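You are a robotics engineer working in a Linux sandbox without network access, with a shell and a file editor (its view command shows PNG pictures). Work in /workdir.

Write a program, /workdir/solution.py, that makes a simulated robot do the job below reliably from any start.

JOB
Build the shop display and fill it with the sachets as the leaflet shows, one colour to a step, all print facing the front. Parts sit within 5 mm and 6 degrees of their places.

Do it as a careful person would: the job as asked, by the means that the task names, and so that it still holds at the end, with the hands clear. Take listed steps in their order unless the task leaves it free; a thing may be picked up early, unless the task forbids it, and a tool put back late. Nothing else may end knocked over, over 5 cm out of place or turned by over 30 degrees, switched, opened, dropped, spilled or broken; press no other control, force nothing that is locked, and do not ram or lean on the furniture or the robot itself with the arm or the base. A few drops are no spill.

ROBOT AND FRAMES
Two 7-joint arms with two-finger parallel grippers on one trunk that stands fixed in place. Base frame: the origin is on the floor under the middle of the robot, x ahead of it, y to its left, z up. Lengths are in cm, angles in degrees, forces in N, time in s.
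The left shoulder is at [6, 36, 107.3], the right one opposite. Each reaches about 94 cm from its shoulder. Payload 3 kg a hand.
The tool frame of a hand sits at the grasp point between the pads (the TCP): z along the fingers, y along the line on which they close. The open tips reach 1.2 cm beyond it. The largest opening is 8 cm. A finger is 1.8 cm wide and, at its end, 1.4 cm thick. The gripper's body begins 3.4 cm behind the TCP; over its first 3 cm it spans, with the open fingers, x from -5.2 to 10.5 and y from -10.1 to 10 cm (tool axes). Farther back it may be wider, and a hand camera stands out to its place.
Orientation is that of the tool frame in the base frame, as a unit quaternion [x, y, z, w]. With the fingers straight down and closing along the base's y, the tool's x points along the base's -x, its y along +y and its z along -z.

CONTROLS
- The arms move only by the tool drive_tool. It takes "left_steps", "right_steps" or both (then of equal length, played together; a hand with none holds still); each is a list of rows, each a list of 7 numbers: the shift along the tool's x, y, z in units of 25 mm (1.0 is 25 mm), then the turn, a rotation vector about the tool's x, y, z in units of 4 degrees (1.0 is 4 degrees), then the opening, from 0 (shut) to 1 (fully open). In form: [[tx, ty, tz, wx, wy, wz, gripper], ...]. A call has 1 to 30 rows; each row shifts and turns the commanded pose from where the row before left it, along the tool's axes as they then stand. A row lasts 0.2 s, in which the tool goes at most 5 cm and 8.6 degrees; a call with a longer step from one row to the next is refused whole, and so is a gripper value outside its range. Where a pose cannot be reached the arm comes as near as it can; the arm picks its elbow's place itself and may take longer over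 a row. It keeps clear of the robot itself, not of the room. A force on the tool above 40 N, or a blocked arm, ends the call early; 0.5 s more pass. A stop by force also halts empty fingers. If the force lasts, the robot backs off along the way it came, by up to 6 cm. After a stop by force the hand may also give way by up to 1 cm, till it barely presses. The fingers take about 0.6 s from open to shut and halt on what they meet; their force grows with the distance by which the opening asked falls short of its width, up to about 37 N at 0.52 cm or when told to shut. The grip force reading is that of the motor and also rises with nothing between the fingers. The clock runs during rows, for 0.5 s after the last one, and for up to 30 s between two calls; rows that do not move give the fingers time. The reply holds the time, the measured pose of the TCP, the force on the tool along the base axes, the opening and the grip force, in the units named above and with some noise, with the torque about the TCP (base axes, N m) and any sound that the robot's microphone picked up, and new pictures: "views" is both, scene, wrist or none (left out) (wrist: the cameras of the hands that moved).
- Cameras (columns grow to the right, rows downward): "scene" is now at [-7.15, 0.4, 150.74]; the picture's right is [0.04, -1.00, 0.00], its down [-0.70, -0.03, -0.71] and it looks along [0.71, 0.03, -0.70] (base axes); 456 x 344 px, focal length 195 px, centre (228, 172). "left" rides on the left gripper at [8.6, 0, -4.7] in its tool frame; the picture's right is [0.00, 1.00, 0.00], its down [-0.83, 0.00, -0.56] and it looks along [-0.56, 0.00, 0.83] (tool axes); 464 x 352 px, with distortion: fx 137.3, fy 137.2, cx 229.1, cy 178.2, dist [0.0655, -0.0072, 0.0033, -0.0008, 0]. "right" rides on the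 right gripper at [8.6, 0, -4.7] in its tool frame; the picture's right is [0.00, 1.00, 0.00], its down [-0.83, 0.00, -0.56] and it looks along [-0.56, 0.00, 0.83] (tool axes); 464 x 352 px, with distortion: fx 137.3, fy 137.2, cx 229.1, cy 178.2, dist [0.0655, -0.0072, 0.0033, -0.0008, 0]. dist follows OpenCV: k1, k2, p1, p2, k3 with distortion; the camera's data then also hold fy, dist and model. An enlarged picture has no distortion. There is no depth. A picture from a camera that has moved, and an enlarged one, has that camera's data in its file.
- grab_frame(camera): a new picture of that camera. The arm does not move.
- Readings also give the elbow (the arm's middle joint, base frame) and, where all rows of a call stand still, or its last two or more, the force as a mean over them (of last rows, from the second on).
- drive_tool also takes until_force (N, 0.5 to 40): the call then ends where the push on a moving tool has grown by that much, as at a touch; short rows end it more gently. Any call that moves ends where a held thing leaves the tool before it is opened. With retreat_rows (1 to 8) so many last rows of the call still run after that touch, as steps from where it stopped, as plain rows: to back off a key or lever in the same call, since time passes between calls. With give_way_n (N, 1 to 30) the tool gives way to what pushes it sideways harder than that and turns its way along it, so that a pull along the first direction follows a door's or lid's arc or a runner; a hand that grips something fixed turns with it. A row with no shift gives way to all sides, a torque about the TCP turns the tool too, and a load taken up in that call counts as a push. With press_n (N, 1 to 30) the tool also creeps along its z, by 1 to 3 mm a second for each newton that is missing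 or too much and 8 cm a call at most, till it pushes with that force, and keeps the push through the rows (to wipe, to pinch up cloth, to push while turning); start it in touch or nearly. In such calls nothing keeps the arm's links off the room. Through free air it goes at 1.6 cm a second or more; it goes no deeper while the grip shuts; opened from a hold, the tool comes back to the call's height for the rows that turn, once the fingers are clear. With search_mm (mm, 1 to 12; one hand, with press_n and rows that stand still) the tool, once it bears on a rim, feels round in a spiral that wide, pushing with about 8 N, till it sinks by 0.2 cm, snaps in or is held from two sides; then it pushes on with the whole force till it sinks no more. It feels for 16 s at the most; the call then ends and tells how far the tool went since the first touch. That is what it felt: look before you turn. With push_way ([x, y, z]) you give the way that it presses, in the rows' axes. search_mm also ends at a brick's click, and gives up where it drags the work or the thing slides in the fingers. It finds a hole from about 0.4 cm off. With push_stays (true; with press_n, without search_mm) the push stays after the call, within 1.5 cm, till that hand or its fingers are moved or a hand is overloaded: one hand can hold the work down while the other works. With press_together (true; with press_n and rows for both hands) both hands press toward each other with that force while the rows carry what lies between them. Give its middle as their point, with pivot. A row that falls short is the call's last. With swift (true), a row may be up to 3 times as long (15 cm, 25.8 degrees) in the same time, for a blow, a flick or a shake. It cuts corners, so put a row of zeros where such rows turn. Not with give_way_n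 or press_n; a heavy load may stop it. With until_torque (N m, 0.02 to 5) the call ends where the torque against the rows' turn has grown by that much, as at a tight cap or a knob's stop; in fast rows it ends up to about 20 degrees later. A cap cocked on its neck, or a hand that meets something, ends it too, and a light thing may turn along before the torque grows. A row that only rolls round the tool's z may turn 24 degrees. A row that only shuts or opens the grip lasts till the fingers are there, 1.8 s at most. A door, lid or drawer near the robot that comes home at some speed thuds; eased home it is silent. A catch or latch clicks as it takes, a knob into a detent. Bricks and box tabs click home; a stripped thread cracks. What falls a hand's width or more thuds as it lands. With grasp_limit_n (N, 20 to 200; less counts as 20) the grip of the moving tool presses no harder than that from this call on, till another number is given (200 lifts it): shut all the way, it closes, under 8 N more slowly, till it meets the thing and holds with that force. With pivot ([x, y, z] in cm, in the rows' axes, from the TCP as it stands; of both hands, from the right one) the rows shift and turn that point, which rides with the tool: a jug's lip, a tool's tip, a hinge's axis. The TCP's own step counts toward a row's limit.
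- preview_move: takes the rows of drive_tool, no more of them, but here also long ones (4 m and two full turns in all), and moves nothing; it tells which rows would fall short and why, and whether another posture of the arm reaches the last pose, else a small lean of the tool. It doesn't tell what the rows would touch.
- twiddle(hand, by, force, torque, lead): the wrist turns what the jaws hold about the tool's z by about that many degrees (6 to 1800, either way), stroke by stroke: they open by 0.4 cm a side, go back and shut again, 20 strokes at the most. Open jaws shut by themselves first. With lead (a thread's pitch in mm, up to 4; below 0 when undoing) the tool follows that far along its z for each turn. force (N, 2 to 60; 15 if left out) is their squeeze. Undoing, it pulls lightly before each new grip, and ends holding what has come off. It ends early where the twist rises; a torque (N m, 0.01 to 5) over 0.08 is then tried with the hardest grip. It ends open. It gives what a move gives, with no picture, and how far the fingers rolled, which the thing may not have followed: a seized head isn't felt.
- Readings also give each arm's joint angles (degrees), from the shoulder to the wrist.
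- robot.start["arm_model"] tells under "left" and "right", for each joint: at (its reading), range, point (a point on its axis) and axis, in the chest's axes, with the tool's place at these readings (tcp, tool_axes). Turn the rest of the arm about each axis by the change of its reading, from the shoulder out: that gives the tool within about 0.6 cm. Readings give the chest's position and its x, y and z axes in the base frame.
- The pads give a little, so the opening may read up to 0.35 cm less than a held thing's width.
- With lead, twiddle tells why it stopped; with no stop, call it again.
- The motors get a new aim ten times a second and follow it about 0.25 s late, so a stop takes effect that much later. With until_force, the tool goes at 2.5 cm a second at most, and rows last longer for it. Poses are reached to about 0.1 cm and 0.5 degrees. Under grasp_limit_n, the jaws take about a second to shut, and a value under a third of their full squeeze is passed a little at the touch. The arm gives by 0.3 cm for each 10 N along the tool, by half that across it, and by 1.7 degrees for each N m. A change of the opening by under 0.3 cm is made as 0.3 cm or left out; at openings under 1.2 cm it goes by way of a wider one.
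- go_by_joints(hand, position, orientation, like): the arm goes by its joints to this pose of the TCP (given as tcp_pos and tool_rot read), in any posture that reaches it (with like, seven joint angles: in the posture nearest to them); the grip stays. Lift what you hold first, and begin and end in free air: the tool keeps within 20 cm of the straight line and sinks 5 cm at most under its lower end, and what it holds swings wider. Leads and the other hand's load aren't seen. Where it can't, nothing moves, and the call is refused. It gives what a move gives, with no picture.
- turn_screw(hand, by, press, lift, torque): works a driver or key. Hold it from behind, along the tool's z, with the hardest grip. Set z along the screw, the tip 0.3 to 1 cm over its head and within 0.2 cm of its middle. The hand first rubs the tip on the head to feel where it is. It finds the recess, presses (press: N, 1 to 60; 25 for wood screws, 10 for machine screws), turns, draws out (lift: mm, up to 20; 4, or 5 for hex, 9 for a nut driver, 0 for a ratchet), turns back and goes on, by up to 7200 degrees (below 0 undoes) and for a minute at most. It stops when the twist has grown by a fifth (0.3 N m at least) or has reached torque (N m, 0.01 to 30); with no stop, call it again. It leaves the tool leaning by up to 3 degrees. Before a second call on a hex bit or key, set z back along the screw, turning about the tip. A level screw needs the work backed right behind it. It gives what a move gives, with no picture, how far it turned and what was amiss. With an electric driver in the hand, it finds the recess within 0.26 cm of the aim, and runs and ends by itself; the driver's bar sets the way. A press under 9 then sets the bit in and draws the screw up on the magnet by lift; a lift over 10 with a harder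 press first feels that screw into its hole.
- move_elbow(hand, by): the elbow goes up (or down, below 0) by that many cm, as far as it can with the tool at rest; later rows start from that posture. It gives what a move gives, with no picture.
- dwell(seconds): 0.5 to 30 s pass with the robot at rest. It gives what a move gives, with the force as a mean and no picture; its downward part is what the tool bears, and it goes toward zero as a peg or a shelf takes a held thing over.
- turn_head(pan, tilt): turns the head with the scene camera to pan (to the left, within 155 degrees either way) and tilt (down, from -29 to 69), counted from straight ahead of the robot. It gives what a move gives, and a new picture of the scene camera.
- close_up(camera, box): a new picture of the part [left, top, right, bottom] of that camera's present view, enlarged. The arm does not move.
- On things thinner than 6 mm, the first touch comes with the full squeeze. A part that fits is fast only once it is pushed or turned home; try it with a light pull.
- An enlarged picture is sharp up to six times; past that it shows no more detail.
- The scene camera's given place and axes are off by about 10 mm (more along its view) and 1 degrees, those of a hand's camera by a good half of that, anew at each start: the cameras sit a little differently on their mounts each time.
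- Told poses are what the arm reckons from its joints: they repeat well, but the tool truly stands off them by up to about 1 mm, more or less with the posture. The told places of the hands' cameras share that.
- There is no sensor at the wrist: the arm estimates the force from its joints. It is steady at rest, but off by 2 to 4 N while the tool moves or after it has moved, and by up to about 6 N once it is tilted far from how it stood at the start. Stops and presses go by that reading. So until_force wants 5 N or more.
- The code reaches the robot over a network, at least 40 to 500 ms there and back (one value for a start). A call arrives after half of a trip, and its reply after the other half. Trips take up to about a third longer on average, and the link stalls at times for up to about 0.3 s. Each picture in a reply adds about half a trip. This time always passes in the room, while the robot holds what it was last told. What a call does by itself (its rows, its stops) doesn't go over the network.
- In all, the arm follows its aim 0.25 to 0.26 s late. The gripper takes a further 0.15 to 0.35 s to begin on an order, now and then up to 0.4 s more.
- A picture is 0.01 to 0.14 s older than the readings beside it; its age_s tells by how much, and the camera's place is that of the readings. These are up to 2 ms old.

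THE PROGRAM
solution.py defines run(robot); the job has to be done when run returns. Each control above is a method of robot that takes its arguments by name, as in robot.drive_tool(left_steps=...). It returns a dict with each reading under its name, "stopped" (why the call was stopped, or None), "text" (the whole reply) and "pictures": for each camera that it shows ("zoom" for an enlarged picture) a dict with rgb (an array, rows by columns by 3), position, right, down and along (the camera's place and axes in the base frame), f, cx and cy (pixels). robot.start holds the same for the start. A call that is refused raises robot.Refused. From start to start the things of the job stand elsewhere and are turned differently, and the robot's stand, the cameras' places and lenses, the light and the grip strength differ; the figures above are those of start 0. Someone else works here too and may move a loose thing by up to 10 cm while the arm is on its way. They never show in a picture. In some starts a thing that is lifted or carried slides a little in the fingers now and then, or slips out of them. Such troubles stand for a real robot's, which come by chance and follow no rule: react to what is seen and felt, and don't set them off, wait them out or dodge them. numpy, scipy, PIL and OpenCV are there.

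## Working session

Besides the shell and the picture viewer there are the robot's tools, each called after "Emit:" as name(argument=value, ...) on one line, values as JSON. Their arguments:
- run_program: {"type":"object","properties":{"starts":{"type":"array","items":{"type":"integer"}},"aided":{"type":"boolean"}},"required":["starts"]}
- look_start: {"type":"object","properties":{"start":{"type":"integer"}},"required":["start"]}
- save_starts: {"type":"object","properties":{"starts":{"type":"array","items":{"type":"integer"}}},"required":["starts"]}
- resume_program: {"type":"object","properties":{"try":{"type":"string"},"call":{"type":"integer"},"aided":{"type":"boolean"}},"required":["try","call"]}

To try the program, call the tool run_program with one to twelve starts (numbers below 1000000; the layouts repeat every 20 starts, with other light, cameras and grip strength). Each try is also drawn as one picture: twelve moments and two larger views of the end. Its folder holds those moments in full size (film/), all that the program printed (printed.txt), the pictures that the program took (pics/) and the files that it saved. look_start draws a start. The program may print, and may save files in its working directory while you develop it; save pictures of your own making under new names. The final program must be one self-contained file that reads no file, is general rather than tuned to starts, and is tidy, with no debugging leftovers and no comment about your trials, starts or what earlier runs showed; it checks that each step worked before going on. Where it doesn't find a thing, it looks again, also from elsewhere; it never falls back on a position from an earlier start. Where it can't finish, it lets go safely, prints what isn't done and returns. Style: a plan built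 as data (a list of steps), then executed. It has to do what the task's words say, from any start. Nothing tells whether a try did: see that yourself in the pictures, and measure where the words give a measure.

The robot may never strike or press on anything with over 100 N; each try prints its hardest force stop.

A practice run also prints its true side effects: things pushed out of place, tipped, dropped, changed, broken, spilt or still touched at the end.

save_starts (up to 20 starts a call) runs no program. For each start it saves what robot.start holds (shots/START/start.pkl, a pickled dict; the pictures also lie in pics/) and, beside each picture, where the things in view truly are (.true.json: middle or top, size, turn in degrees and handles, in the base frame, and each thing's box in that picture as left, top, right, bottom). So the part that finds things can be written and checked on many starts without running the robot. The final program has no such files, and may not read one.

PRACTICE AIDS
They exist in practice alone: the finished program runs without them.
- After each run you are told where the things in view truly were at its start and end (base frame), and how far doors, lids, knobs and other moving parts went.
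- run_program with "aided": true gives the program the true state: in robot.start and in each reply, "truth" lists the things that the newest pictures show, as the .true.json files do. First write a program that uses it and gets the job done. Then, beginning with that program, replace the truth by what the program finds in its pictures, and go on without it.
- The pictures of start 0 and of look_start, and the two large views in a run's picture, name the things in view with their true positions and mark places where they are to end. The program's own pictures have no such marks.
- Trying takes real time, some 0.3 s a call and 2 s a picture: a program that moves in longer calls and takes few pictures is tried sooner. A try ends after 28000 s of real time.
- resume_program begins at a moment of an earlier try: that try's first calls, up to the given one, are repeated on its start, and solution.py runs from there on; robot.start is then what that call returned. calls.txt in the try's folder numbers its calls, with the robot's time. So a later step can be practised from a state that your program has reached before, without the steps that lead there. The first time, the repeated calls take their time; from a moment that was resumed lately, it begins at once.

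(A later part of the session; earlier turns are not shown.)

```bash
cd /workdir && cat src/g_builder.py
```

```text
# ---------------------------------------------------------------------------- handling things


TRIES = 7


class Builder(Finder):
    """Slides the carriers, takes up the parts and sets them into the display."""

    def slide(self, arm, carrier, place):
        """Slides the base (by fingertips set in its front slots) or the rack (by an empty holder)."""
        self.park(arm.partner)
        for _ in range(5):
            self.locate(arm, carrier)
            way = place - carrier.pose[:3, 3]
            if np.linalg.norm(way) < 1.5:
                return
            if carrier is self.base:
                arm.opening, hold = OPEN, shift(TAG_X, 0, 1.6) @ turn(y=-28) @ shift(0.9, 0, TIP) @ DOWN
            else:
                arm.opening, hold = 3.0, shift(-4, RACK_SIDES[0][1], 2.1) @ DOWN
            self.travel(arm, shift(-1, 0, 3.5) @ carrier.pose @ hold)
            if not self.follow([self.cameras.shoot(arm.name, outline(carrier))], carrier):
                continue
            touch, way = carrier.pose @ hold, place - carrier.pose[:3, 3]
            if carrier is self.base:
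                arm.move(shift(z=1) @ touch, shift(z=-0.4) @ touch, step=0.3, until_force=8)
                start, pressing = arm.aim, dict(press_n=10, push_way=(-arm.aim[2, :3]).tolist())
                if arm.move(*[start] * 6, shift(*1.65 * unit(way)) @ start, step=0.07, **pressing):  # eases it loose
                    arm.move(shift(*way) @ start, step=0.4, **pressing)
                arm.aim = arm.pose
            else:
                arm.move(shift(z=2) @ touch, touch, step=0.5, until_force=8)
                arm.set_opening(0.0)
                arm.move(shift(*way) @ arm.aim, step=0.7)
                arm.set_opening(3.0)
            for thing in self.group(carrier):
                thing.pose = shift(*(arm.pose - touch)[:2, 3]) @ thing.pose
            arm.glide(shift(-0.5, 0, 3) @ arm.aim)
        raise Trouble(f"the {carrier} does not slide")

    def draw_base_near(self):
        """Slides the base toward the robot till both hands reach its back with the fingers straight down."""
        start, best = self.base.pose, None
        beside = min(self.rails, key=lambda rail: rail.pose[1, 3])
        for angle in range(-16, 17, 2):
            way, clearances = np.zeros(3), []
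            while (self.right.stretch(self.base.pose @ shift(HEADER_X, 0, 31) @ DOWN) > 68
                   or self.base.pose[0, 3] > max(beside.pose[0, 3] - 11.5, 54)):
                way += carry(turn(z=angle), (-1, 0, 0))
                self.base.pose = shift(*way) @ start
                clearances.append(min(1.5, *(clearance(self.base, t) for t in [self.rack, self.tray] + self.rails)))
            self.base.pose = start
            rating = np.mean(clearances + [0]) + min(clearances + [9]) - 0.003 * abs(angle)
            if best is None or rating > best[0]:
                best = rating, way
        self.slide(self.left, self.base, start[:3, 3] + best[1])

    def draw_rack_near(self):
        """Slides the emptied rack toward the robot if the header in it is out of reach."""
        beyond = self.right.stretch(self.rack.pose @ self.holders[self.header][1] @ shift(z=24) @ DOWN) - 70.5
        if beyond > 0:
            if self.rack_home is None:
                self.rack_home = self.rack.pose[:3, 3]
            self.slide(self.right, self.rack, self.rack.pose[:3, 3] - (beyond + 2, 0.5, 0))

    def slide_rack_back(self):
        if self.rack_home is not None:
            self.slide(self.right, self.rack, self.rack_home)

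    # ------------------------------------------------------------------------ taking up

    def grip_in_holder(self, part):
        """The grip for a part in its holder: round it as it leans, then upright so that it does not bind."""
        if part.kind == "sachet":
            return self.grip_for_sachet(part)
        arm, tool, opening, width = {
            "side": (self.right, shift(3.1, 0, 8.6) @ turn(y=-12) @ DOWN, 2.2, 0.6),
            "header": (self.right, shift(z=16.8) @ turn(z=90) @ DOWN, 3.0, 0.4),
            "tag": (self.left, shift(z=3.3) @ turn(y=-23) @ DOWN, OPEN, 7.0)}[part.kind]
        carrier, seat = self.seats[part]
        way_in = [shift(z=4.5) @ part.pose @ tool, shift(z=1) @ part.pose @ tool, carrier.pose @ seat @ tool]
        return Grip(arm, way_in, opening, (width, width), inverse(tool), (0, 0, 3.2))

    def grip_for_sachet(self, part):
        """The fingers go round the sachet's top and tip it forward as far as the header behind asks for."""
        arm, entries = self.right, []
        uphill = turn_of(self.seats[part][1])[0] / 15  # toward the upper corner, if it stands askew
        leans, fingers = (2, 7, 11, 13, 15, 17, 19, 22), ((0, 1.9), (0.35, 1.9), (-0.35, 1.9), (0.6, 2.3), (1.2, 3.6))
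        for aside, lean, (ahead, opening) in itertools.product((uphill, 2, -2), leans, fingers):
            tool = shift(y=aside) @ SACHET_GRIP
            entry = self.leaned(part, lean) @ tool
            entry[:3, 3] = carry(part.pose, tool[:3, 3] - (ahead, 0, 0))
            free = min(self.path_room(arm, [shift(z=z) @ entry for z in (0, 1, 4)], opening),
                       self.jaw_room(part, entry, opening))
            cost = 0.002 * lean + 0.02 * abs(ahead) + 0.15 * abs(aside - uphill)
            entries.append((min(free, 0.45) - cost, entry, opening, tool))
        free, entry, opening, tool = max(entries, key=lambda each: each[0])
        for lean in np.arange(2, 7, 0.5):
            sachet = self.leaned(part, lean)
            if clearance(hand_at(sachet @ tool, 0.4), self.header) > 0.05:
                break
        dlog("sachet grip", free, lean_of(entry), opening, lean, tool[1, 3])  #D
        way_in = [shift(z=4.5) @ entry, entry, sachet @ tool]
        return Grip(arm, way_in, opening, (0.3, 0.3), inverse(tool), 2.8 * sachet[:3, 2], free=free)

    def stroke(self, start, end, opening):
        """Lets the right hand's fingertips down at one pose, and pushes gently to another."""
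        arm = self.right
        arm.opening = opening
        self.travel(arm, shift(z=3) @ start)
        arm.move(start, step=0.5, until_force=7)
        if gap(arm.pose, start)[0] < 0.3:
            arm.move(end, end, step=0.2)
        arm.glide(shift(z=0.5) @ start, shift(z=3) @ start, step=0.7)

    def make_room_in_rack(self, part):
        """Tips a sachet and the one before it forward, if they lean back, with a corner of the fingertips."""
        corner_to_tool = turn(z=yaw_of(self.rack.pose)) @ turn(y=-22) @ DOWN @ shift(-0.9, 0, -TIP)
        for sachet in self.neighbours(part):
            seat = self.rack.pose @ self.seats[sachet][1]
            if sachet.pose[0, 3] < part.pose[0, 3] + 1 and carry(inverse(seat) @ sachet.pose, (0, 0, 10))[0] > -0.2:
                start, end = carry(sachet.pose, (0.5, 0, 10.05)), carry(seat, (-0.5, 0, 9.8))
                self.stroke(shift(*start) @ corner_to_tool, shift(*end) @ corner_to_tool, 1.9)
                sachet.pose = self.leaned(sachet, 4.5)

    def neighbours(self, part):
        """A sachet in the rack and those right before and behind it, from the front."""
        return [each for each in self.in_rack() if gap(self.holders[each][1], self.holders[part][1])[0] < 4]

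    def can_insert(self, arm, part, tool, width, place, margin=0.15):
        """Whether a hand that holds a part in this way gets it to its place."""
        pose = self.goal(place) @ tool
        strain = max(arm.strain(pose), arm.strain(shift(z=8) @ pose))
        if lean_of(pose) > (74 if part.kind == "tag" else 48) - 20 * margin or strain > 1.015 - 0.1 * margin:
            return False
        others = [thing for thing in self.scene if thing is not part and thing.kind != "sachet"]
        hands = [hand_at(shift(z=z) @ pose, min(width + 1, OPEN)) for z in (0, 4)]
        return all(room(hand, others) > margin for hand in hands) and all(
            clearance(hands[0], sachet) > margin - 0.65 for sachet in self.sachets if sachet in self.seats)

    def grip_loose(self, part, place):
        """The best grip for a part that lies about: one that inserts it, or else one to hand it over from."""
        pinches = pinches_of(part)
        useful = {arm: [p for p in pinches if self.can_insert(arm, part, p.tool, p.width, place)] for arm in self.arms}
        takers = {arm: [p for p in useful[arm.partner] if not p.shallow][:40] for arm in self.arms}
        options = []
        for pinch in pinches:
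            toward_upright = np.sign((part.pose @ pinch.tool)[2, 1])
            for skew in (0, 15, 30, 42, 52) if pinch.width < 1 else (0,):
                pose = part.pose @ pinch.skewed(skew * toward_upright)
                if lean_of(pose) < 100:
                    cost = pinch.cost + (lean_of(pose) / 60) ** 2 + (skew / 30) ** 2
                    options.append((cost, pinch, skew, pose))
        found = []
        for cost, pinch, skew, pose in sorted(options, key=lambda option: option[0]):
            if len(found) >= 8 and cost > sorted(each[0] for each in found)[7]:
                break
            back = -(part.pose @ pinch.tool)[:3, 2]
            onto_table = 0.3 if pinch.shallow else 0  # the fingertips are to touch what the plate lies on
            way = [shift(*distance * back) @ pose for distance in (onto_table, 1, 2.5, 4.5)]
            deeper = shift(*-onto_table * back)
            for arm in self.arms:
                strain = max(arm.strain(way[0]), arm.strain(way[-1]))
                if strain > 1:
                    continue
                openings = [min(pinch.span(skew) + slack, OPEN) for slack in (1.6, 0.8)]
                above = [shift(z=z) @ way[-1] for z in (3, 7, 12)]
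                free, opening = max((min(self.path_room(arm, way + above, each), self.jaw_room(part, pose, each)), each)
                                    for each in openings)
                if free < 0.04:
                    continue
                tool = inverse(part.pose) @ deeper @ part.pose @ pinch.tool
                handovers = 0 if pinch in useful[arm] else 1 if any(
                    hands_apart(tool, pinch.width, p.tool, p.width) for p in takers[arm]) else 2
                grip = Grip(arm, [way[-1], deeper @ pose], opening, (pinch.width, pinch.span(skew)), inverse(tool),
                            ready=not (handovers or skew or part in self.unread))
                found.append((cost + 2.5 * handovers + 3 * max(0.5 - free, 0) + 0.3 * strain ** 4, grip))
                grip.note = (handovers, skew, pinch.depth, round(free, 2), round(strain, 2))  #D
        for cost, grip in sorted(found, key=lambda each: each[0])[:20]:
            if self.route(grip.arm, grip.way_in[0], grip.way_in[1:]):
                dlog("grip", part, grip.arm.name, cost, grip.note, ps(inverse(grip.in_hand)), lean_of(grip.way_in[0]), grip.opening)  #D
                return grip
        raise Trouble(f"no hand gets hold of the {part} as it lies")

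    def look_at_part(self, arm, part):
        """Makes sure from close by that a part is still there."""
        shots = [self.cameras.shoot(arm.name, outline(part), 6.0 if part in self.seats else 3.0)]
        if part in self.seats:
            there = self.follow(shots, self.seats[part][0])
            if there and part.kind == "sachet":
                self.find_leans(shots, self.neighbours(part))
            there = there and support(shots, part, self.scene) > 0.3
        else:
            fit(shots, [part], [Play([part], 0.4 * FLAT, shift(*part.centre))], self.scene, (0.35, 0.15, 0.08))
            there = evidence(shots, part, self.scene) > -3
        dlog("look", part, there, support(shots, part, self.scene), evidence(shots, part, self.scene), dtruth(part))  #D
        dsnap("look")  #D
        if not there and part not in self.seats:
            raise Lost(part, "is not where it was")
        if not there:
            self.locate(arm, self.seats[part][0])

    def way_out(self, arm):
        """The shift that frees a loose part best from what it lies among."""
        across = arm.pose[:3, 1]
        options = []
        ways = (np.array([0, 0, 1.0]), unit((0, 0, 1) - across[2] * across), -arm.pose[:3, 2])
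        for way, length in itertools.product(ways, (2.5, 5.5, 10)):
            moves = [way * each for each in np.arange(1, length + 0.1, 1.5)]
            moves += [way * length + (0, 0, z) for z in (2, 5, 9)]
            cramp = sum(max(0.3 - self.path_room(arm, [shift(*move) @ arm.pose]), 0) for move in moves)
            options.append((cramp + 0.01 * length - 0.05 * way[2], way * length))
        return min(options, key=lambda option: option[0])[1]

    def pick(self, part, place):
        """Takes up a part. Returns the arm that holds it, and whether it is ready to go straight to its place."""
        seated = part in self.seats
        grip = self.grip_in_holder(part) if seated else self.grip_loose(part, place)
        arm, planned = grip.arm, part.pose
        if grip.ready and lean_of(grip.way_in[0]) < 30 and np.linalg.norm(part.centre - self.base.centre) > 14:
            self.watch(arm.partner, self.goal(place) @ inverse(grip.in_hand))
        else:
            self.park(arm.partner)
        arm.opening = grip.opening
        self.travel(arm, grip.way_in[0])
        self.look_at_part(arm, part)
        if seated:
            grip = self.grip_in_holder(part)
            if grip.free < 0.05:
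                self.make_room_in_rack(part)
                self.travel(arm, grip.way_in[0])
                self.look_at_part(arm, part)
                grip = self.grip_in_holder(part)
        else:
            grip.way_in = [part.pose @ inverse(planned) @ pose for pose in grip.way_in]
            self.shaken |= any(clearance(part, sachet) < 5 for sachet in self.in_rack())
        arm.opening = grip.opening
        if gap(arm.pose, grip.way_in[0])[0] > 3:
            self.travel(arm, grip.way_in[0])
        arm.glide(grip.way_in[0])
        arm.move(*grip.way_in[1:], step=0.5, angle=3, until_force=9)
        arrived = gap(arm.pose, grip.way_in[-1])[0] < 0.5
        if arrived:
            arm.set_opening(0.0)
        if not arrived or not max(grip.widths[0] - 0.4, 0.1) < arm.width < grip.widths[1] + 0.25:
            arm.set_opening(grip.opening)
            arm.move(*grip.way_in[-2::-1], step=1.0)
            arm.glide(shift(z=5) @ arm.aim)
            if part in self.in_rack():
                self.shaken = True
                raise Trouble(f"the {part} was not caught by the fingers")
            if seated:
                self.locate(arm, self.seats[part][0])
            raise Lost(part, "was not caught by the fingers")
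        miss = inverse(arm.pose) @ grip.way_in[-1]
        arm.held, arm.in_hand = part, shift(miss[0, 3], 0, miss[2, 3]) @ turn(y=turn_of(miss)[1]) @ grip.in_hand
        arm.stands_at(arm.pose)
        if seated:
            self.draw_out(grip)
        else:
            arm.move(shift(*self.way_out(arm)) @ arm.aim, step=0.5)
< truncated lines 265-354 >
...      aside = shift(y=10 * taker.side) @ taking[0]
            if self.route(giver, giving) and self.route(taker, aside, taking):
                return giving
        return None

    def lay_down(self, arm):
        """Sets the held part on the bare table in front, and lets go of it."""
        self.hover(arm, shift(-7) @ shift(*self.beside_display(arm.side), TABLE + 3) @ turn(z=-90 * arm.side) @ DOWN)
        arm.move(shift(z=-room(arm.held, []) - 0.3) @ arm.aim, step=0.4, until_force=8)
        arm.held = None
        arm.set_opening(OPEN)
        arm.move(shift(z=8) @ arm.aim)

    def next_grip(self, giver, place):
        """The other hand's pinch, one that inserts the part or else leaves room for that, and the giver's pose."""
        part, taker = giver.held, giver.partner
        pinches = [pinch for pinch in pinches_of(part) if not pinch.shallow]
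        useful = {arm: [p for p in pinches if self.can_insert(arm, part, p.tool, p.width, place)] for arm in self.arms}
        passing = (pinch for pinch in pinches
                   if any(hands_apart(pinch.tool, pinch.width, p.tool, p.width) for p in useful[giver][:5]))
        possible = (pinch for pinch in itertools.chain(useful[taker], passing)
                    if hands_apart(inverse(giver.in_hand), giver.width, pinch.tool, pinch.width, margin=0.4))
        for pinch in itertools.islice(possible, 12):
            giving = self.meeting(giver, pinch.tool)
            if giving is not None:
                dlog("handover", part, pinch in useful[taker], pinch.width, ps(pinch.tool), ps(giving), lean_of(giving), lean_of(giving @ giver.in_hand @ pinch.tool), len(useful[taker]))  #D
                return pinch, giving
        return None, None

    def hand_over(self, giver, place):
        """Passes the held part to the other hand; where that cannot be done, lays it down to be taken anew."""
        part, taker = giver.held, giver.partner
        self.park(taker)
        pinch, giving = self.next_grip(giver, place)
        if not pinch:
            self.lay_down(giver)
            raise Lost(part, "cannot be passed to the other hand")
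        self.travel(giver, giving)
        taker.opening = min(pinch.width + 2, OPEN)
        self.travel(taker, shift(y=10 * taker.side) @ part.pose @ pinch.tool @ shift(z=-7))
        taker.glide(part.pose @ pinch.tool @ shift(z=-7), step=1.5)
        giver.in_hand = self.fit_load(giver, [self.cameras.shoot(arm.name, outline(part)) for arm in self.arms], 0)[1]
        dsnap("handover")  #D
        target = part.pose @ pinch.tool
        taker.glide(target @ shift(z=-5), step=1.0)
        taker.move(target, target, step=0.5, until_force=10)
        if gap(taker.pose, target)[0] < 0.5:
            taker.set_opening(0.0)
        if max(pinch.width - 0.4, 0.1) < taker.width < pinch.width + 0.25:
            taker.held, taker.in_hand, giver.held = part, inverse(pinch.tool), None
        leaving = giver if taker.held else taker
        leaving.set_opening(min(leaving.width + 2, OPEN))
        leaving.move(leaving.aim @ shift(z=-6), shift(y=10 * leaving.side) @ leaving.aim @ shift(z=-8), step=1.0)
        self.park(leaving)
        if giver.held:
            raise Trouble(f"the {taker.name} hand did not get hold of the {part}")
        return taker

    # ------------------------------------------------------------------------ setting in

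    def look_at_display(self, arm, part):
        """Fits the display and a part, held over it or just let go, to pictures from both hands."""
        watcher = arm.partner
        shots = [self.cameras.shoot(watcher.name, outline(part, self.base), 2.5),
                 self.cameras.shoot(arm.name, np.r_[outline(part), [part.pose[:3, 3] - (0, 0, 3)]], 3.0)]
        if not self.follow(shots[:1], self.base):
            self.locate(watcher, self.base)
            raise Trouble("the display was not where it had been")
        self.fit_display(arm, part, shots)
        dsnap("display", part=self.scene.index(part))  #D
        return shots

    def fit_display(self, arm, part, shots):
        """The part is fitted from where it is expected and from the best of a wider search; the better one counts."""
        group, results = [thing for thing in self.group(self.base) if thing is not part], []
        spread, frame = (IN_HAND, arm.pose) if arm.held else (np.array(SEATED[part.kind]), part.pose)
        expected = part.pose
        plays = [Play(group, 0.3 * FLAT)] + [Play([each], SEATED[each.kind]) for each in group[1:]]
        plays += [ShotPlay([shot], [size] * 3 + [0.1] * 3) for shot, size in zip(shots, (0.15, 0.03))]
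        fit(shots, group, plays, self.scene, (0.3, 0.1))
        for reach in (0, 2):
            part.pose = expected
            if reach:
                seek(shots, Play([part], reach * spread, frame), self.scene, 2.5)
            fit(shots, [part], [Play([part], spread, frame)], self.scene, (0.2, 0.1) if reach else (0.4, 0.2, 0.1))
            results.append((evidence(shots, part, self.scene) - 2 * reach, part.pose))
        part.pose = max(results, key=lambda result: result[0])[1]
        fit(shots, group + [part], plays + [Play([part], spread, frame)], self.scene)
        dlog("inhand" if arm.held else "let go", ps(inverse(expected) @ part.pose), [round(r[0]) for r in results], [round(support([s], part, self.scene), 2) for s in shots], dtruth(part), dtruth(self.base))  #D
        if arm.held:
            arm.in_hand = inverse(arm.pose) @ part.pose

    def insert(self, arm, place, least_support):
        """Feels the held part into its slot, down to the floor of that."""
        part = arm.held
        above = shift(z=MOUTHS[part.kind][0] + 1.3)
        self.travel(arm, self.goal(place) @ above @ inverse(arm.in_hand))
        self.watch(arm.partner, self.goal(place) @ inverse(arm.in_hand))
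        for wiggle in (0, 0.12, 0.2, 0.3, 0.4):
            if support(self.look_at_display(arm, part), part, self.scene) < least_support:
                raise Trouble(f"the {part} does not hang in the hand as it should")
            goal, to_tool = self.goal(place), inverse(arm.in_hand)
            way = [goal @ pose @ to_tool for pose in way_into_slot(part.kind, wiggle)]
            arm.move(way[0], way[0], step=0.3, angle=2)
            foot = arm.in_hand[:3, 3]
            error = shift(*np.clip(carry(way[0], foot) - carry(arm.pose, foot), -0.2, 0.2) * 0.7)
            free = arm.move(*(error @ pose for pose in way[1:]), step=0.15, angle=1.2, until_force=9 + 8 * wiggle)
            dlog("entry", part, wiggle, free, part.pose[2, 3] - goal[2, 3], error[:3, 3], arm.force)  #D
            if free or part.pose[2, 3] - goal[2, 3] < MOUTHS[part.kind][-1] - 0.5:
                arm.move(error @ goal @ shift(z=-0.2) @ to_tool, step=0.25, until_force=12)
                dlog("seat", ps(inverse(goal) @ part.pose), arm.force)  #D
                if part.pose[2, 3] - goal[2, 3] < 0.22 + wiggle / 2:
                    return
            arm.move(shift(z=(goal @ above)[2, 3] - part.pose[2, 3]) @ arm.aim, step=0.5)
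            arm.glide(goal @ above @ to_tool)
        raise Trouble(f"the {part} does not go into its slot")

    def let_go(self, arm, place):
        """Opens the hand, takes it up and checks that the part stands in its place."""
        part, arm.held, width = arm.held, None, arm.width
        if part.kind == "sachet":  # it takes its rail to the middle, and settles between the barely opened fingers
            astray = (inverse(self.base.pose) @ self.goal(place))[1, 3] - place[2] * POCKET_Y
            arm.move(shift(*(0.05 - astray) * self.base.pose[:3, 1]) @ arm.aim, step=0.15)
            arm.set_opening(THICKNESS["sachet"] + 0.2)
        arm.set_opening(min(width + 1.1, OPEN))
        part.pose = self.goal(place)
        arm.move(shift(z=3) @ arm.aim, step=1.0)
        arm.opening = max(arm.opening, 3.0)
        arm.move(*[arm.drawn_in(shift(z=4) @ arm.aim, 71)] * 2)
        shots = self.look_at_display(arm, part)
        dlog("placed", place, support(shots, part, self.scene), evidence(shots, part, self.scene), ps(inverse(self.goal(place)) @ part.pose), dtruth(part))  #D
        if not self.shows_seated(shots, part):
            part.pose = self.goal(place)
            shots = self.front_views(arm)
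            self.fit_display(arm, part, shots)
            dsnap("front", part=self.scene.index(part))  #D
            if not self.shows_seated(shots, part):
                raise Lost(part, "does not show in its place")

    def shows_seated(self, shots, part):
        """Whether the pictures show a part as fitted: its print in front, and neither end up on the slot's rim."""
        seated, rim = part.pose, MOUTHS[part.kind][-1]
        ratings = [evidence(shots, part, self.scene)]
        for cocked in (by_corner(part.kind, 0.15, 0, rim), by_corner(part.kind, -0.15, -rim, -rim)):
            part.pose = seated @ cocked
            fit(shots, [part], [Play([part], (0.2, 0.2, 0.1, 0.5, 0.5, 0.5))], self.scene, (0.3, 0.1))
            ratings.append(evidence(shots, part, self.scene) - 3)
        part.pose = seated
        dlog("seated?", np.array(ratings), self.lettering(shots, part))  #D
        return np.argmax(ratings) == 0 and support(shots, part, self.scene) > 0.5 and self.lettering(shots, part) >= 0

    def tip_sachets(self, place, push):
        """Tips both sachets of a step with the open fingertips, so far behind the middle or (below 0) before it."""
        middle, way = self.goal(place), np.sign(push)
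        corner_to_tool = turn(y=-25 if way > 0 else 0) @ DOWN @ shift(0.9 * way, 0, -TIP)
        self.stroke(*(middle @ shift(x, 0, 9.9) @ corner_to_tool for x in (-1.6 * way, push)), OPEN)

    def straighten(self, step, pushes, span):
        """Tips a step's sachets by the given pushes, which centre their feet, till their tops are within a span."""
        arm, sachets = self.right, [self.built["sachet", step, side] for side in (-1, 1)]
        middle = ("sachet", step, 0)
        for attempt in range(3):
            for push in pushes if attempt else ():
                self.tip_sachets(middle, np.sign(push) * max(abs(push), 0.18 * attempt))
            arm.opening = 1.8
            self.watch(self.left, self.goal(middle) @ shift(z=10) @ DOWN)
            self.hover(arm, self.goal(middle) @ shift(z=16) @ DOWN)
            self.fit_display(arm, sachets[1], self.look_at_display(arm, sachets[0]))
            tops = [carry(inverse(self.goal(middle)) @ sachet.pose, (0, 0, 10))[0] for sachet in sachets]
            dlog("tops", np.array(tops), [dtruth(s) for s in sachets])  #D
            if span[0] < min(tops) and max(tops) < span[1]:
                return
        if np.abs(tops).max() > 1.2:
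            raise Trouble(f"the sachets of step {step + 1} lean too far")

    def next_part(self, kind, colour):
        """Of the parts of this sort, the one that lies on top and nearest to the display."""
        stock = [p for p in self.parts if p.kind == kind and p.colour == colour and p not in self.built.values()]

        def order(part):
            lifted = Thing(kind, shift(z=1.5) @ part.pose, colour)
            covered = any(clearance(lifted, other) < -0.2 for other in stock if other is not part)
            return part in self.seats, covered, abs(part.centre[1] - self.base.centre[1])

        return min(stock, key=order)

    def install(self, place, colour=None):
        """Brings a part to a place of the display, from wherever it is by now."""
        arm, ready = next((arm for arm in self.arms if arm.held), None), False
        if self.shaken and self.in_rack() and not arm:
            self.review_rack()
        part = arm.held if arm else self.next_part(place[0], colour)
        if arm or not self.sits_at(part, self.goal(place)):
            if not arm:
                arm, ready = self.pick(part, place)
            if not ready:
                self.inspect(arm)
                for _ in range(3):
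                    if not self.can_insert(arm, part, inverse(arm.in_hand), arm.width, place, margin=-0.15):
                        arm = self.hand_over(arm, place)
            self.insert(arm, place, 0.42 if ready else 0.25)
            self.let_go(arm, place)
        self.built[place] = part
        self.seats[part] = self.base, inverse(self.base.pose) @ self.goal(place)

    def check_display(self):
        """Fits the finished display afresh, and tells how far its parts are off their places."""
        shots, group = self.front_views(self.right), self.group(self.base)
        if not self.follow(shots, self.base):
            self.locate(self.right, self.base)
            raise Trouble("the display was not where it had been")
        places = {}
        for place, part in self.built.items():
            lean = -turn_of(inverse(self.base.pose) @ part.pose)[1] if part.kind == "sachet" else 0
            places[part] = self.goal(place)
            part.pose = places[part] @ leaning(np.clip(lean, -2.5, 2.5))
        plays = [ShotPlay([shot], [0.3] * 3 + [0.5] * 3) for shot in shots]
        plays += [Play([part], 1.5 * np.array(SEATED[part.kind])) for part in places]
        fit(shots, group, plays, self.scene, (0.5, 0.3, 0.15, 0.08, 0.05))
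        dlog("check", [(p.kind[0], round(evidence(shots, p, self.scene))) for p in self.built.values()])  #D
        dsnap("check")  #D
        for part in places:
            if evidence(shots, part, self.scene) < -8:
                raise Trouble(f"the {part} does not show in its place")
        distance, angle = np.max([gap(part.pose, place, part.middle) for part, place in places.items()], axis=0)
        print(f"The parts sit within {10 * distance:.1f} mm and {angle:.1f} degrees of their places.")

    def clear_hands(self):
        """Parks the empty hands, the higher one first."""
        for arm in sorted(self.arms, key=lambda arm: -arm.pose[2, 3]):
            if not arm.held:
                self.park(arm)

    def give_up(self):
        for arm in self.arms:
            if arm.held:
                self.lay_down(arm)
        self.clear_hands()

    def carry_out(self, action, arguments):
        """Does one step of the plan, trying anew after each mishap. Returns whether it got done."""
        for attempt in range(TRIES):
            try:
                if attempt or any(arm.wound_up() for arm in self.arms):
                    self.clear_hands()
                for part in list(self.lost):
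                    self.search(part)
                action(self, *arguments)
                return True
            except (Trouble, self.robot.Refused, ValueError, cv2.error) as trouble:
                print(f"Setback: {trouble}.")
                dlog("TROUBLE", trouble)  #D
                if isinstance(trouble, Lost):
                    self.lost[trouble.part], trouble.part.pose = trouble.part.pose, None
                    self.seats.pop(trouble.part, None)
                dsnap("trouble")  #D
        return False
```

```bash
cd /workdir && sed -n 262,356p src/g_builder.py
```

```text
            self.draw_out(grip)
        else:
            arm.move(shift(*self.way_out(arm)) @ arm.aim, step=0.5)
        return arm, grip.ready

    def draw_out(self, grip):
        """Lifts the held part out of its holder; if it binds there, sets it down again."""
        arm, part = grip.arm, grip.arm.held
        seat, start, force, width = self.seats.pop(part), arm.aim, min(arm.force[2], 0), arm.width
        arm.move(shift(*grip.way_out) @ start, step=0.5)
        dlog("drawn", part, arm.force[2] - force, arm.width - width)  #D
        if arm.force[2] < force - 5 or arm.width > width + 0.04:
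            arm.move(start, step=0.3)
            arm.held, self.seats[part] = None, seat
            arm.set_opening(grip.opening)
            arm.glide(shift(z=5) @ start)
            self.locate(arm, seat[0])
            raise Trouble(f"the {part} binds in its holder")

    def fit_load(self, arm, shots, reach):
        """Finds how the held part has slid and turned between the pads."""
        if reach:
            seek(shots, Play([arm.held], reach * np.array([0.5, 0, 0.5, 0, 6, 0]), arm.pose), self.scene, 2.5 * reach)
        fit(shots, [arm.held], [Play([arm.held], (0.3, 0, 0.3, 0, 3, 0), arm.pose)], self.scene, (0.35, 0.15, 0.08))
        return evidence(shots, arm.held, self.scene), inverse(arm.pose) @ arm.held.pose

    def beside_display(self, side):
        """A place over which a part can be handled without its falling into the display."""
        return 53, self.base.pose[1, 3] + 21 * side

    def show(self, arm, pose):
        """Fits the held part as the other hand's camera sees it. Returns the evidence for each of its flips."""
        part, results, ratings = arm.held, [], []
        self.hover(arm, pose)
        self.view(arm.partner, part.centre, 70 * arm.side, 62, 36, 22)
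        shots = [self.cameras.shoot(each.name, outline(part), 8) for each in self.arms]
        for swing in (0, 15, -15, 30, -30, 45, -45, 60, -60, 80, -80):
            for flip in part.flips():
                part.pose = arm.pose @ turn(y=swing) @ arm.in_hand @ flip
                rating, in_hand = self.fit_load(arm, shots, 1.5)
                results.append((rating, in_hand @ inverse(flip), support(shots, part, self.scene)))
            _, in_hand, share = max(results, key=lambda result: result[0])
            if share > 0.65:
                break
        for flip in part.flips():
            part.pose = arm.pose @ in_hand @ flip
            ratings.append(evidence(shots, part, self.scene) + self.lettering(shots, part))
        arm.in_hand = in_hand
        arm.stands_at(arm.pose)
        dlog("inspect", part, np.array(ratings), share, ps(inverse(arm.in_hand)), dtruth(part))  #D
        dsnap("inspect")  #D
        return np.array(ratings)

    def inspect(self, arm):
        """Shows the held part from two sides, and its likely front if need be, to learn how it sits in the hand."""
        part = arm.held
        self.park(arm.partner)
        if arm.wound_up():
            self.park(arm)
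        facing = shift(*self.beside_display(arm.side), TABLE + 13 + part.radius) @ turn(z=70 * arm.side)
        poses = {(lean, yaw): facing @ turn(y=lean) @ turn(z=-yaw * arm.side) @ DOWN
                 for lean in (0, 70) for yaw in range(0, 280, 20)}
        ratings = self.show(arm, poses[0, 100]) + self.show(arm, poses[0, 260])
        ratings[0] += 0 if part in self.unread else 10
        if part.kind != "rail" and (ratings > ratings.max() - 6).sum() > 1:
            front, to_camera = -(arm.in_hand @ part.flips()[ratings.argmax()])[:, 0], (facing @ turn(y=-62))[:, 2]
            best = max(poses.values(), key=lambda pose: pose @ front @ to_camera - arm.strain(pose) ** 6)
            ratings += self.show(arm, best)
        arm.in_hand = arm.in_hand @ part.flips()[ratings.argmax()]
        arm.stands_at(arm.pose)
        self.unread.discard(part)
        self.park(arm.partner)

    def meeting(self, giver, tool):
        """A pose for the giving hand at which the other hand reaches the part with its tool placed so."""
        taker, to_taker = giver.partner, giver.in_hand @ tool
        options = []
        rotations = Rotation.random(1500, random_state=0).as_rotvec(degrees=True)
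        for (spot, cost), rotation in itertools.product(((self.beside_display(1), 0), ((54, 0), 0.3)), rotations):
            pose = shift(*spot, TABLE + 22) @ turn(*rotation) @ shift(*-to_taker[:3, 3] / 2)
            pair = (giver, pose), (taker, pose @ to_taker)
            if max(lean_of(each) for _, each in pair) < 100:
                crossing = sum(arm.side * each[1, 2] for arm, each in pair)
                strain = max(arm.strain(each) for arm, each in pair)
                options.append((cost + strain + 5 * max(strain - 0.85, 0) + 0.25 * crossing, pose))
        for _, pose in sorted(options, key=lambda option: option[0])[:6]:
            for rise in range(0, 24, 2):
                giving = shift(z=rise) @ pose
                taking = [giving @ to_taker @ shift(z=-back) for back in (7, 0)]
                others = [thing for thing in self.scene if thing is not giver.held]
                if min(self.path_room(giver, [giving]), *(room(hand_at(each, OPEN), others) for each in taking)) > 2:
                    break
            aside = shift(y=10 * taker.side) @ taking[0]
            if self.route(giver, giving) and self.route(taker, aside, taking):
                return giving
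```

```bash
cd /workdir && cat src/f_finder.py
```

```text
# ---------------------------------------------------------------------------- finding things


class Finder(Workplace):
    """Finds the things at the start, and again whenever one of them is not where it was."""

    def overview(self):
        return self.cameras.shoot("scene", [(x, y, TABLE) for x in (42, 100) for y in (-58, 62)])

    def find_carrier(self, carrier, shot):
        """Finds the base, the rack or the tray, with what it carries, in a wide picture."""
        parts = self.group(carrier)[1:]
        boxes = boxes_of(carrier.kind, None)[:1 if carrier is self.rack else None]
        boxes += [(limits + self.seats[part][1][:3, 3], colour) for part in parts
                  if part is self.header or carrier is self.base for limits, colour in boxes_of(part.kind, part.colour)]
        lies = [shift(z=TABLE) @ turn(z=yaw) for yaw in range(-16, 17, 4)]
        whole = Thing(carrier.kind, boxes=boxes)
        x, y, _ = sweep(shot, whole, [], lies, ((45, 95), (-50, 55)), 1.0)[0][:3, 3]
        carrier.pose = sweep(shot, whole, [], lies, (around(x, 3), around(y, 3)), 0.5)[0]
        for part in parts:
            part.pose = carrier.pose @ self.seats[part][1]
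        self.refit([shot], carrier, 1.0)

    def refit(self, shots, carrier, reach=0.0):
        """Fits a carrier and its parts anew. Returns how well the pictures bear that out."""
        group = self.group(carrier)
        if reach:
            seek(shots, Play(group, 0.6 * reach * FLAT), self.scene, 2 * reach)
        plays = [Play(group, 0.4 * FLAT)] + [Play([part], SEATED[part.kind]) for part in group[1:]]
        fit(shots, group, plays, self.scene, (0.35, 0.15, 0.08))
        return support(shots, carrier, self.scene)

    def follow(self, shots, carrier):
        """Fits a carrier ever more widely round its known place, and keeps the best. Returns whether it is there."""
        group, results = self.group(carrier), []
        before = [thing.pose for thing in group]
        for reach in (0.0, 1.0, 3.0):
            results.append((self.refit(shots, carrier, reach), [thing.pose for thing in group]))
            for thing, pose in zip(group, before):
                thing.pose = pose
            if results[-1][0] > 0.72:
                break
        rating, poses = max(results, key=lambda result: result[0])
        dlog("follow", carrier, [round(r, 2) for r, _ in results], ps(inverse(before[0]) @ poses[0]), dtruth(carrier))  #D
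        if rating > 0.55:
            for thing, pose in zip(group, poses):
                thing.pose = pose
        return rating > 0.55

    def find_leans(self, shots, sachets):
        """Tries other leans for those of some sachets in the rack that the pictures do not show as fitted."""
        for sachet in (each for each in sachets if support(shots, each, self.scene) < 0.7):
            results = [(evidence(shots, sachet, self.scene) + 4, sachet.pose)]
            for lean in range(-8, 9, 2):
                sachet.pose = self.leaned(sachet, lean)
                fit(shots, [sachet], [Play([sachet], SEATED["sachet"])], self.scene)
                results.append((evidence(shots, sachet, self.scene), sachet.pose))
            sachet.pose = max(results, key=lambda result: result[0])[1]
            dlog("leans", sachet, [(round(r), round(turn_of(inverse(self.rack.pose) @ p)[1])) for r, p in results], dtruth(sachet))  #D

    def locate(self, arm, carrier):
        """Makes sure of where a carrier stands; if it is not there, searches the table for it."""
        for attempt in range(4):
            self.view(arm, carrier.centre, yaw_of(carrier.pose) - 15 * attempt * arm.side, 35, 36, 10)
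            found = self.follow([self.cameras.shoot(arm.name, outline(*self.group(carrier)), 3)], carrier)
            dsnap("locate")  #D
            if found:
                return
            for each in self.arms:
                self.park(each)
            self.find_carrier(carrier, self.overview())
        raise Trouble(f"the {carrier} is not to be found")

    def survey(self):
        """Finds the three carriers with the head's camera."""
        for arm in self.arms:
            self.park(arm)
        self.cameras.turn_head(0, 45)
        wide, shots = self.overview(), []
        for carrier in self.carriers:
            self.find_carrier(carrier, wide)
            shots.append(self.cameras.shoot("scene", outline(*self.group(carrier)), 3))
            self.refit(shots[-1:], carrier, 1.0)
        plays = [Play(self.group(carrier), 4 * FLAT) for carrier in self.carriers]
        plays.append(MountPlay(self.cameras.mounts, "scene", (1.2, 1.2, 2.5, 1.2, 1.2, 1.2)))
        fit(shots, [*self.carriers, self.header, *self.sides], plays, self.scene, (0.8, 0.4, 0.2, 0.1))
        leaflet = Thing("obstacle", shift(*self.tray.pose[:3, 3]), boxes=[box((19, 30), 28, (0, 26), "white")])
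        self.keep_out = [leaflet]
        dlog("survey", ps(self.cameras.mounts["scene"]), [(ps(c.pose), round(support(shots, c, self.scene), 2)) for c in self.carriers])  #D
        dsnap("survey")  #D

    def calibrate(self, hand):
        """Looks at the base from several sides, to learn how a hand's camera sits on its mount."""
        arm, shots, plays = self.cameras.arms[hand], [], []
        self.park(arm.partner)
        self.cameras.mounts[hand] = np.eye(4)
        mount = MountPlay(self.cameras.mounts, hand, [0.6] * 3 + [0.7] * 3)
        for yaw, slant, distance, lean in ((-20, 35, 34, 10), (40, 30, 32, 0), (100, 30, 32, 0), (52, 55, 42, 25)):
            self.view(arm, carry(self.base.pose, (-2, 0, 2)), -yaw * arm.side, slant, distance, lean)
            shots.append(self.cameras.shoot(hand, outline(self.base), 1.0 if shots else 3.0))
            shots[-1].subject = self.base
            plays.append(ShotPlay(shots[-1:], [0.06] * 3 + [0.08] * 3))
            if len(shots) == 1 and arm is self.left:
                seek(shots, Play([self.base], (1.5, 1.5, 0.3, 0, 0, 2)), self.scene, 4)
                self.base.pose[2, 3] = TABLE
            fit(shots, [self.base], [Play([self.base], FLAT), mount], self.scene, (0.8, 0.4, 0.2, 0.08))
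        close = self.cameras.shoot(hand, outline(fingertips(arm.pose, OPEN)), 0.7)
        close.subject, close.robot_parts = fingertips(arm.pose, OPEN), []
        plays += [Play([self.base], FLAT), mount]
        fit(shots + [close], [self.base, close.subject], plays, self.scene, (0.3, 0.15, 0.08, 0.05))
        dlog("calib", arm.name, ps(self.cameras.mounts[arm.name]), ps(self.base.pose), [round(support([s], self.base, self.scene), 2) for s in shots], support([close], close.subject, []), dtruth(self.base))  #D
        dsnap("calib")  #D
        if min(support([shot], self.base, self.scene) for shot in shots) < 0.5:
            self.park(arm)
            self.find_carrier(self.base, self.overview())
            raise Trouble(f"the {hand} camera does not show the base where it was expected")

    def calibrate_head(self):
        """Sets the head camera's mount by the base, and moves what it has found along with it."""
        self.park(self.left)
        shot = self.cameras.shoot("scene", outline(self.base), 5)
        known = self.base.pose
        seek([shot], Play([self.base], 1.5 * FLAT), self.scene, 4)
        fit([shot], [self.base], [Play([self.base], FLAT)], self.scene)
        correction = known @ inverse(self.base.pose)
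        self.cameras.mounts["scene"] = inverse(shot.told) @ correction @ shot.pose
        for thing in self.scene + self.keep_out:
            if thing.pose is not None:
                thing.pose = correction @ thing.pose

    def colours_at(self, shot, part, points):
        """The colours that a picture shows at those of some points on a part's front that are in view."""
        things = [part] + [t for t in self.scene if t is not part and t.pose is not None] + shot.robot_parts
        eye, pixels = shot.pose[:3, 3], shot.project(carry(part.pose, points))[0]
        in_view = shot.shows(pixels) & (cast(eye, shot.rays(pixels), things)[1] == 0)
        return shot.read(pixels[None])[0][in_view & (carry(inverse(part.pose), eye)[0] < 0)]

    def lettering(self, shots, part):
        """How plainly the pictures show the fine strokes of letters where a tag has them, on the scale of evidence."""
        line = [(-0.2, y, z) for z in (2.65, 2.95) for y in np.linspace(-2.8, 2.8, 40)]
        seen = [self.colours_at(shot, part, line)[:, 0] for shot in shots if part.kind == "tag"]
        return sum(150 * min(np.median(np.abs(each[2:] - each[:-2])) - 0.04, 0.12) for each in seen if len(each) > 25)

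    def sort_colours(self, shots, parts, points, names):
        """Gives each of some parts the one of the named colours that suits it best."""
        seen = [np.concatenate([self.colours_at(shot, part, points) for shot in shots]) for part in parts]
        if min(map(len, seen)) < 10:
            raise Trouble(f"the colour of a {parts[0].kind} is hidden")
        seen = np.array([np.median(each, axis=0) for each in seen])
        wanted = features([COLOURS[name] for name in names])
        costs = (((seen - seen.mean(0))[:, None] - (wanted - wanted.mean(0))) ** 2).sum(2)
        for part, number in zip(parts, linear_sum_assignment(costs)[1]):
            part.dress(names[number])

    def read_rack(self):
        """Finds the rack precisely, and the colour of each sachet."""
        shots = []
        self.locate(self.right, self.rack)
        for y, slant in ((4, 42), (-12, 32)):
            self.view(self.right, carry(self.rack.pose, (0, y, 10)), yaw_of(self.rack.pose), slant, 30, 5)
            shots.append(self.cameras.shoot("right", outline(*self.group(self.rack)), 1.5))
        if not self.follow(shots, self.rack):
            raise Trouble("the rack is not where it was")
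        band = [(-0.06, y, z) for y in np.linspace(-3.8, 3.8, 15) for z in (8.2, 8.5, 9.0, 9.9)]
        self.sort_colours(shots, self.sachets, band, STEP_COLOURS * 2)
        self.refit(shots, self.rack)
        dlog("rack", ps(self.rack.pose), [s.colour for s in self.sachets], [round(support(shots, p, self.scene), 2) for p in self.group(self.rack)])  #D
        dsnap("rack")  #D

    def read_tray(self):
        """Finds the tray precisely, the rails on it and which tag is which."""
        shots = []
        self.locate(self.left, self.tray)
        for y in (9, -7):
            self.view(self.left, carry(self.tray.pose, (0, y, 2)), yaw_of(self.tray.pose), 25, 34)
            area = carry(self.tray.pose, list(itertools.product((-22, 16), (-16, 20), [1])))
            shots.append(self.cameras.shoot("left", area))
        if not self.follow(shots, self.tray):
            raise Trouble("the tray is not where it was")
        face = [(-0.2, y, z) for y in np.linspace(-3, 3, 13) for z in (3.3, 3.6, 3.9)]
        self.sort_colours(shots, self.tags, face, ("white", "black"))
        x, y, _ = self.tray.pose[:3, 3]
        lies = [shift(z=TABLE + FLOOR) @ turn(z=yaw_of(self.tray.pose) + 90 + yaw) for yaw in range(-21, 22, 3)]
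        area = around(x + 2, 6), around(y, 14)
        poses = sweep(shots[0], self.rails[0], self.scene, lies, area, 0.4, len(self.rails))
        for rail, pose in zip(self.rails, poses):
            rail.pose = pose
        for rail in self.rails:
            seek(shots, Play([rail], (0.2, 0.5, 0, 0, 0, 1.5)), self.scene, 1.2)
        fit(shots, self.rails, [Play([rail], 0.4 * FLAT) for rail in self.rails], self.scene)
        dlog("tray", ps(self.tray.pose), [t.colour for t in self.tags], [round(support(shots, p, self.scene), 2) for p in self.rails + self.tags])  #D
        dsnap("tray")  #D
        for rail in [rail for rail in self.rails if support(shots, rail, self.scene) < 0.65]:
            self.lost[rail], rail.pose = self.tray.pose, None

    def front_views(self, arm):
        """Pictures of the display from the front left and the front right."""
        self.park(arm.partner)
        shots = []
        for yaw in (35, -25):
            self.view(arm, carry(self.base.pose, (0, 0, 10)), yaw_of(self.base.pose) - yaw * arm.side, 52, 36, 15)
            shots.append(self.cameras.shoot(arm.name, np.r_[outline(self.base), carry(self.base.pose, [(6, 0, 24)])]))
        return shots

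    def ring(self, arm, centre, height):
        """Pictures of a place on the table from all round above it."""
        arm.opening, shots = OPEN, []
        tool = turn(y=-8) @ DOWN
        for x, y in ((-20, -9), (-10, -14), (-3, -5), (-3, 5), (-10, 14), (-20, 9), (-12, 0)):
            self.hover(arm, shift(*centre + (x, y, height) - (tool @ arm.camera)[:3, 3]) @ tool)
            shots.append(self.cameras.shoot(arm.name, [centre + (0, 0, 4)], 18))
        return shots

    def settle(self, shots, part, pose):
        """Fits a loose part from a first guess. Returns the evidence that is not owed to a twin, and the pose."""
        part.pose = pose
        play = Play([part], (1, 1, 1, 6, 6, 6), pose @ shift(*part.middle))
        fit(shots[::2], [part], [play], self.scene, (0.5, 0.25, 0.1))
        others = [thing for thing in self.scene if thing is not part and thing.pose is not None]
        twins = [other for other in others if other.kind == part.kind and clearance(other, part) < 1]
        if any(gap(twin.pose, part.pose @ flip)[0] < 0.7 and gap(twin.pose, part.pose @ flip)[1] < 16
               for twin in twins for flip in part.flips()):
            return -np.inf, part.pose
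        owed = sum(evidence(shots, twin, others) - evidence(shots, twin, self.scene) for twin in twins)
        return evidence(shots, part, self.scene) + 0.5 * self.lettering(shots, part) - max(owed, 0), part.pose

    def level(self, shots, part):
        """Takes a part as lying flat on the table or on a carrier, if it nearly does and the pictures allow it."""
        fitted, rating = part.pose, evidence(shots, part, self.scene)
        normal = fitted[:3, np.abs(fitted[2, :3]).argmax()]
        upright = turn(*np.degrees(np.cross(normal, (0, 0, np.sign(normal[2])))))
        flat = shift(*part.centre) @ upright @ shift(*-part.centre) @ fitted
        rise = min(TABLE + np.array([0, FLOOR, 2.0, 2.6]) - carry(flat, part.corners)[:, 2].min(), key=abs)
        if abs(normal[2]) > 0.992 and abs(rise) < 0.35:
            part.pose = shift(z=rise) @ flat
            fit(shots, [part], [Play([part], 0.4 * FLAT, shift(*part.centre))], self.scene)
            dlog("level", part, rating, evidence(shots, part, self.scene), rise, gap(flat, fitted)[1])  #D
            if evidence(shots, part, self.scene) < 0.8 * rating or room(part, self.scene) < -0.25:
                part.pose = fitted

    def find_stand(self, shots, sachet):
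        """Finds how a sachet stands in the rack: upright, or askew with a corner up on the rim of its slot."""
        holder, results = self.holders[sachet][1], []
        middle = shift(*sachet.middle)
        play = Play([sachet], (0.1, 0.4, 0.15, 4, 2, 0.3), self.rack.pose @ holder @ middle)
        for roll, lean in itertools.product(range(-40, 41, 8), (-5, 0, 5)):
            stand = shift(0, -roll / 16, min(abs(roll) / 18, 1.3)) @ middle @ turn(x=roll) @ inverse(middle)
            sachet.pose = self.rack.pose @ holder @ leaning(lean) @ stand
            if roll:
                seek(shots[::2], play, self.scene, 1.5)
            fit(shots[::2], [sachet], [play], self.scene, (0.3, 0.15, 0.08))
            results.append((evidence(shots, sachet, self.scene) - 10 * bool(roll), sachet.pose))
        rating, sachet.pose = max(results, key=lambda result: result[0])
        found = inverse(self.rack.pose @ holder) @ sachet.pose
        dlog("stand", sachet, rating, support(shots, sachet, self.scene), ps(found), dtruth(sachet))  #D
        if rating < 40 and support(shots, sachet, self.scene) < 0.5:
            raise Lost(sachet, "has been knocked out of its slot")
        roll, tilt, _ = turn_of(found)
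        stand = shift(0, *found[1:3, 3]) @ turn(x=roll) if abs(roll) > 4 else np.eye(4)
        self.seats[sachet] = self.rack, holder @ stand
        sachet.pose = self.leaned(sachet, -tilt)

    def review_rack(self):
        """Looks at the sachets in the rack from all round."""
        self.park(self.left)
        self.locate(self.right, self.rack)
        shots = self.ring(self.right, self.rack.pose[:3, 3], 38)
        self.follow(shots[::3], self.rack)
        dlog("review", [round(support(shots, s, self.scene), 2) for s in self.in_rack()])  #D
        dsnap("review")  #D
        for sachet in self.in_rack():
            if support(shots, sachet, self.scene) < 0.75:
                self.find_stand(shots, sachet)
        self.shaken = False

    def search(self, part):
        """Searches for a part round its last known place, in whatever way it may lie."""
        last = self.lost[part]
        x, y, z = carry(last, part.middle)
        for ahead, aside, height in ((0, 0, 34), (0, 0, 42), (-16, 0, 36), (0, 20, 36), (0, -20, 36), (16, 0, 36)):
            centre = np.array([x + ahead, y + aside, TABLE])
            arm = self.left if centre[1] > 3 else self.right
            self.park(arm.partner)
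            shots = self.ring(arm, centre, max(height, min(z + part.radius - TABLE + 6, 42)))
            for carrier in self.carriers:
                if np.linalg.norm(carrier.centre - centre) < 26:
                    self.follow(shots[::3], carrier)
                    self.shaken |= carrier is self.rack
            guesses = poses_in_cloud(unexplained(edge_cloud(shots, centre), self.scene), part) + [last]
            if part in self.holders:
                guesses.append(self.holders[part][0].pose @ self.holders[part][1])
            _, pose = max((self.settle(shots, part, guess) for guess in guesses), key=lambda each: each[0])
            flipped = [self.settle(shots, part, pose @ flip) for flip in part.flips()]
            rating, part.pose = max(flipped, key=lambda each: each[0])
            dlog("search", part, rating, support(shots, part, self.scene), ps(part.pose), dtruth(part))  #D
            dsnap("ring", part=self.scene.index(part), centre=centre)  #D
            if rating > 45 and support(shots, part, self.scene) > 0.62:
                del self.lost[part]
                self.level(shots, part)
                self.unread.discard(part)
                if sum(each > rating - 10 for each, _ in flipped) > (2 if part.kind == "rail" else 1):
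                    self.unread.add(part)
                if part in self.holders and self.sits_at(part, self.holders[part][0].pose @ self.holders[part][1]):
                    self.seats[part] = self.holders[part]
                return
            part.pose = None
        raise Trouble(f"the {part} is not to be found")

    @staticmethod
    def sits_at(part, seat):
        """Whether a part is home in a slot; a rail may be so either way round."""
        if part.kind == "rail" and part.pose[:3, 0] @ seat[:3, 0] < 0:
            part.pose = part.pose @ turn(z=180)
        distance, angle = gap(part.pose, seat, (0, 0, 1))
        return distance < 0.4 and angle < (11 if part.kind in ("sachet", "side") else 6) and abs(
            part.pose[2, 0 if part.kind == "side" else 1]) < 0.03
```

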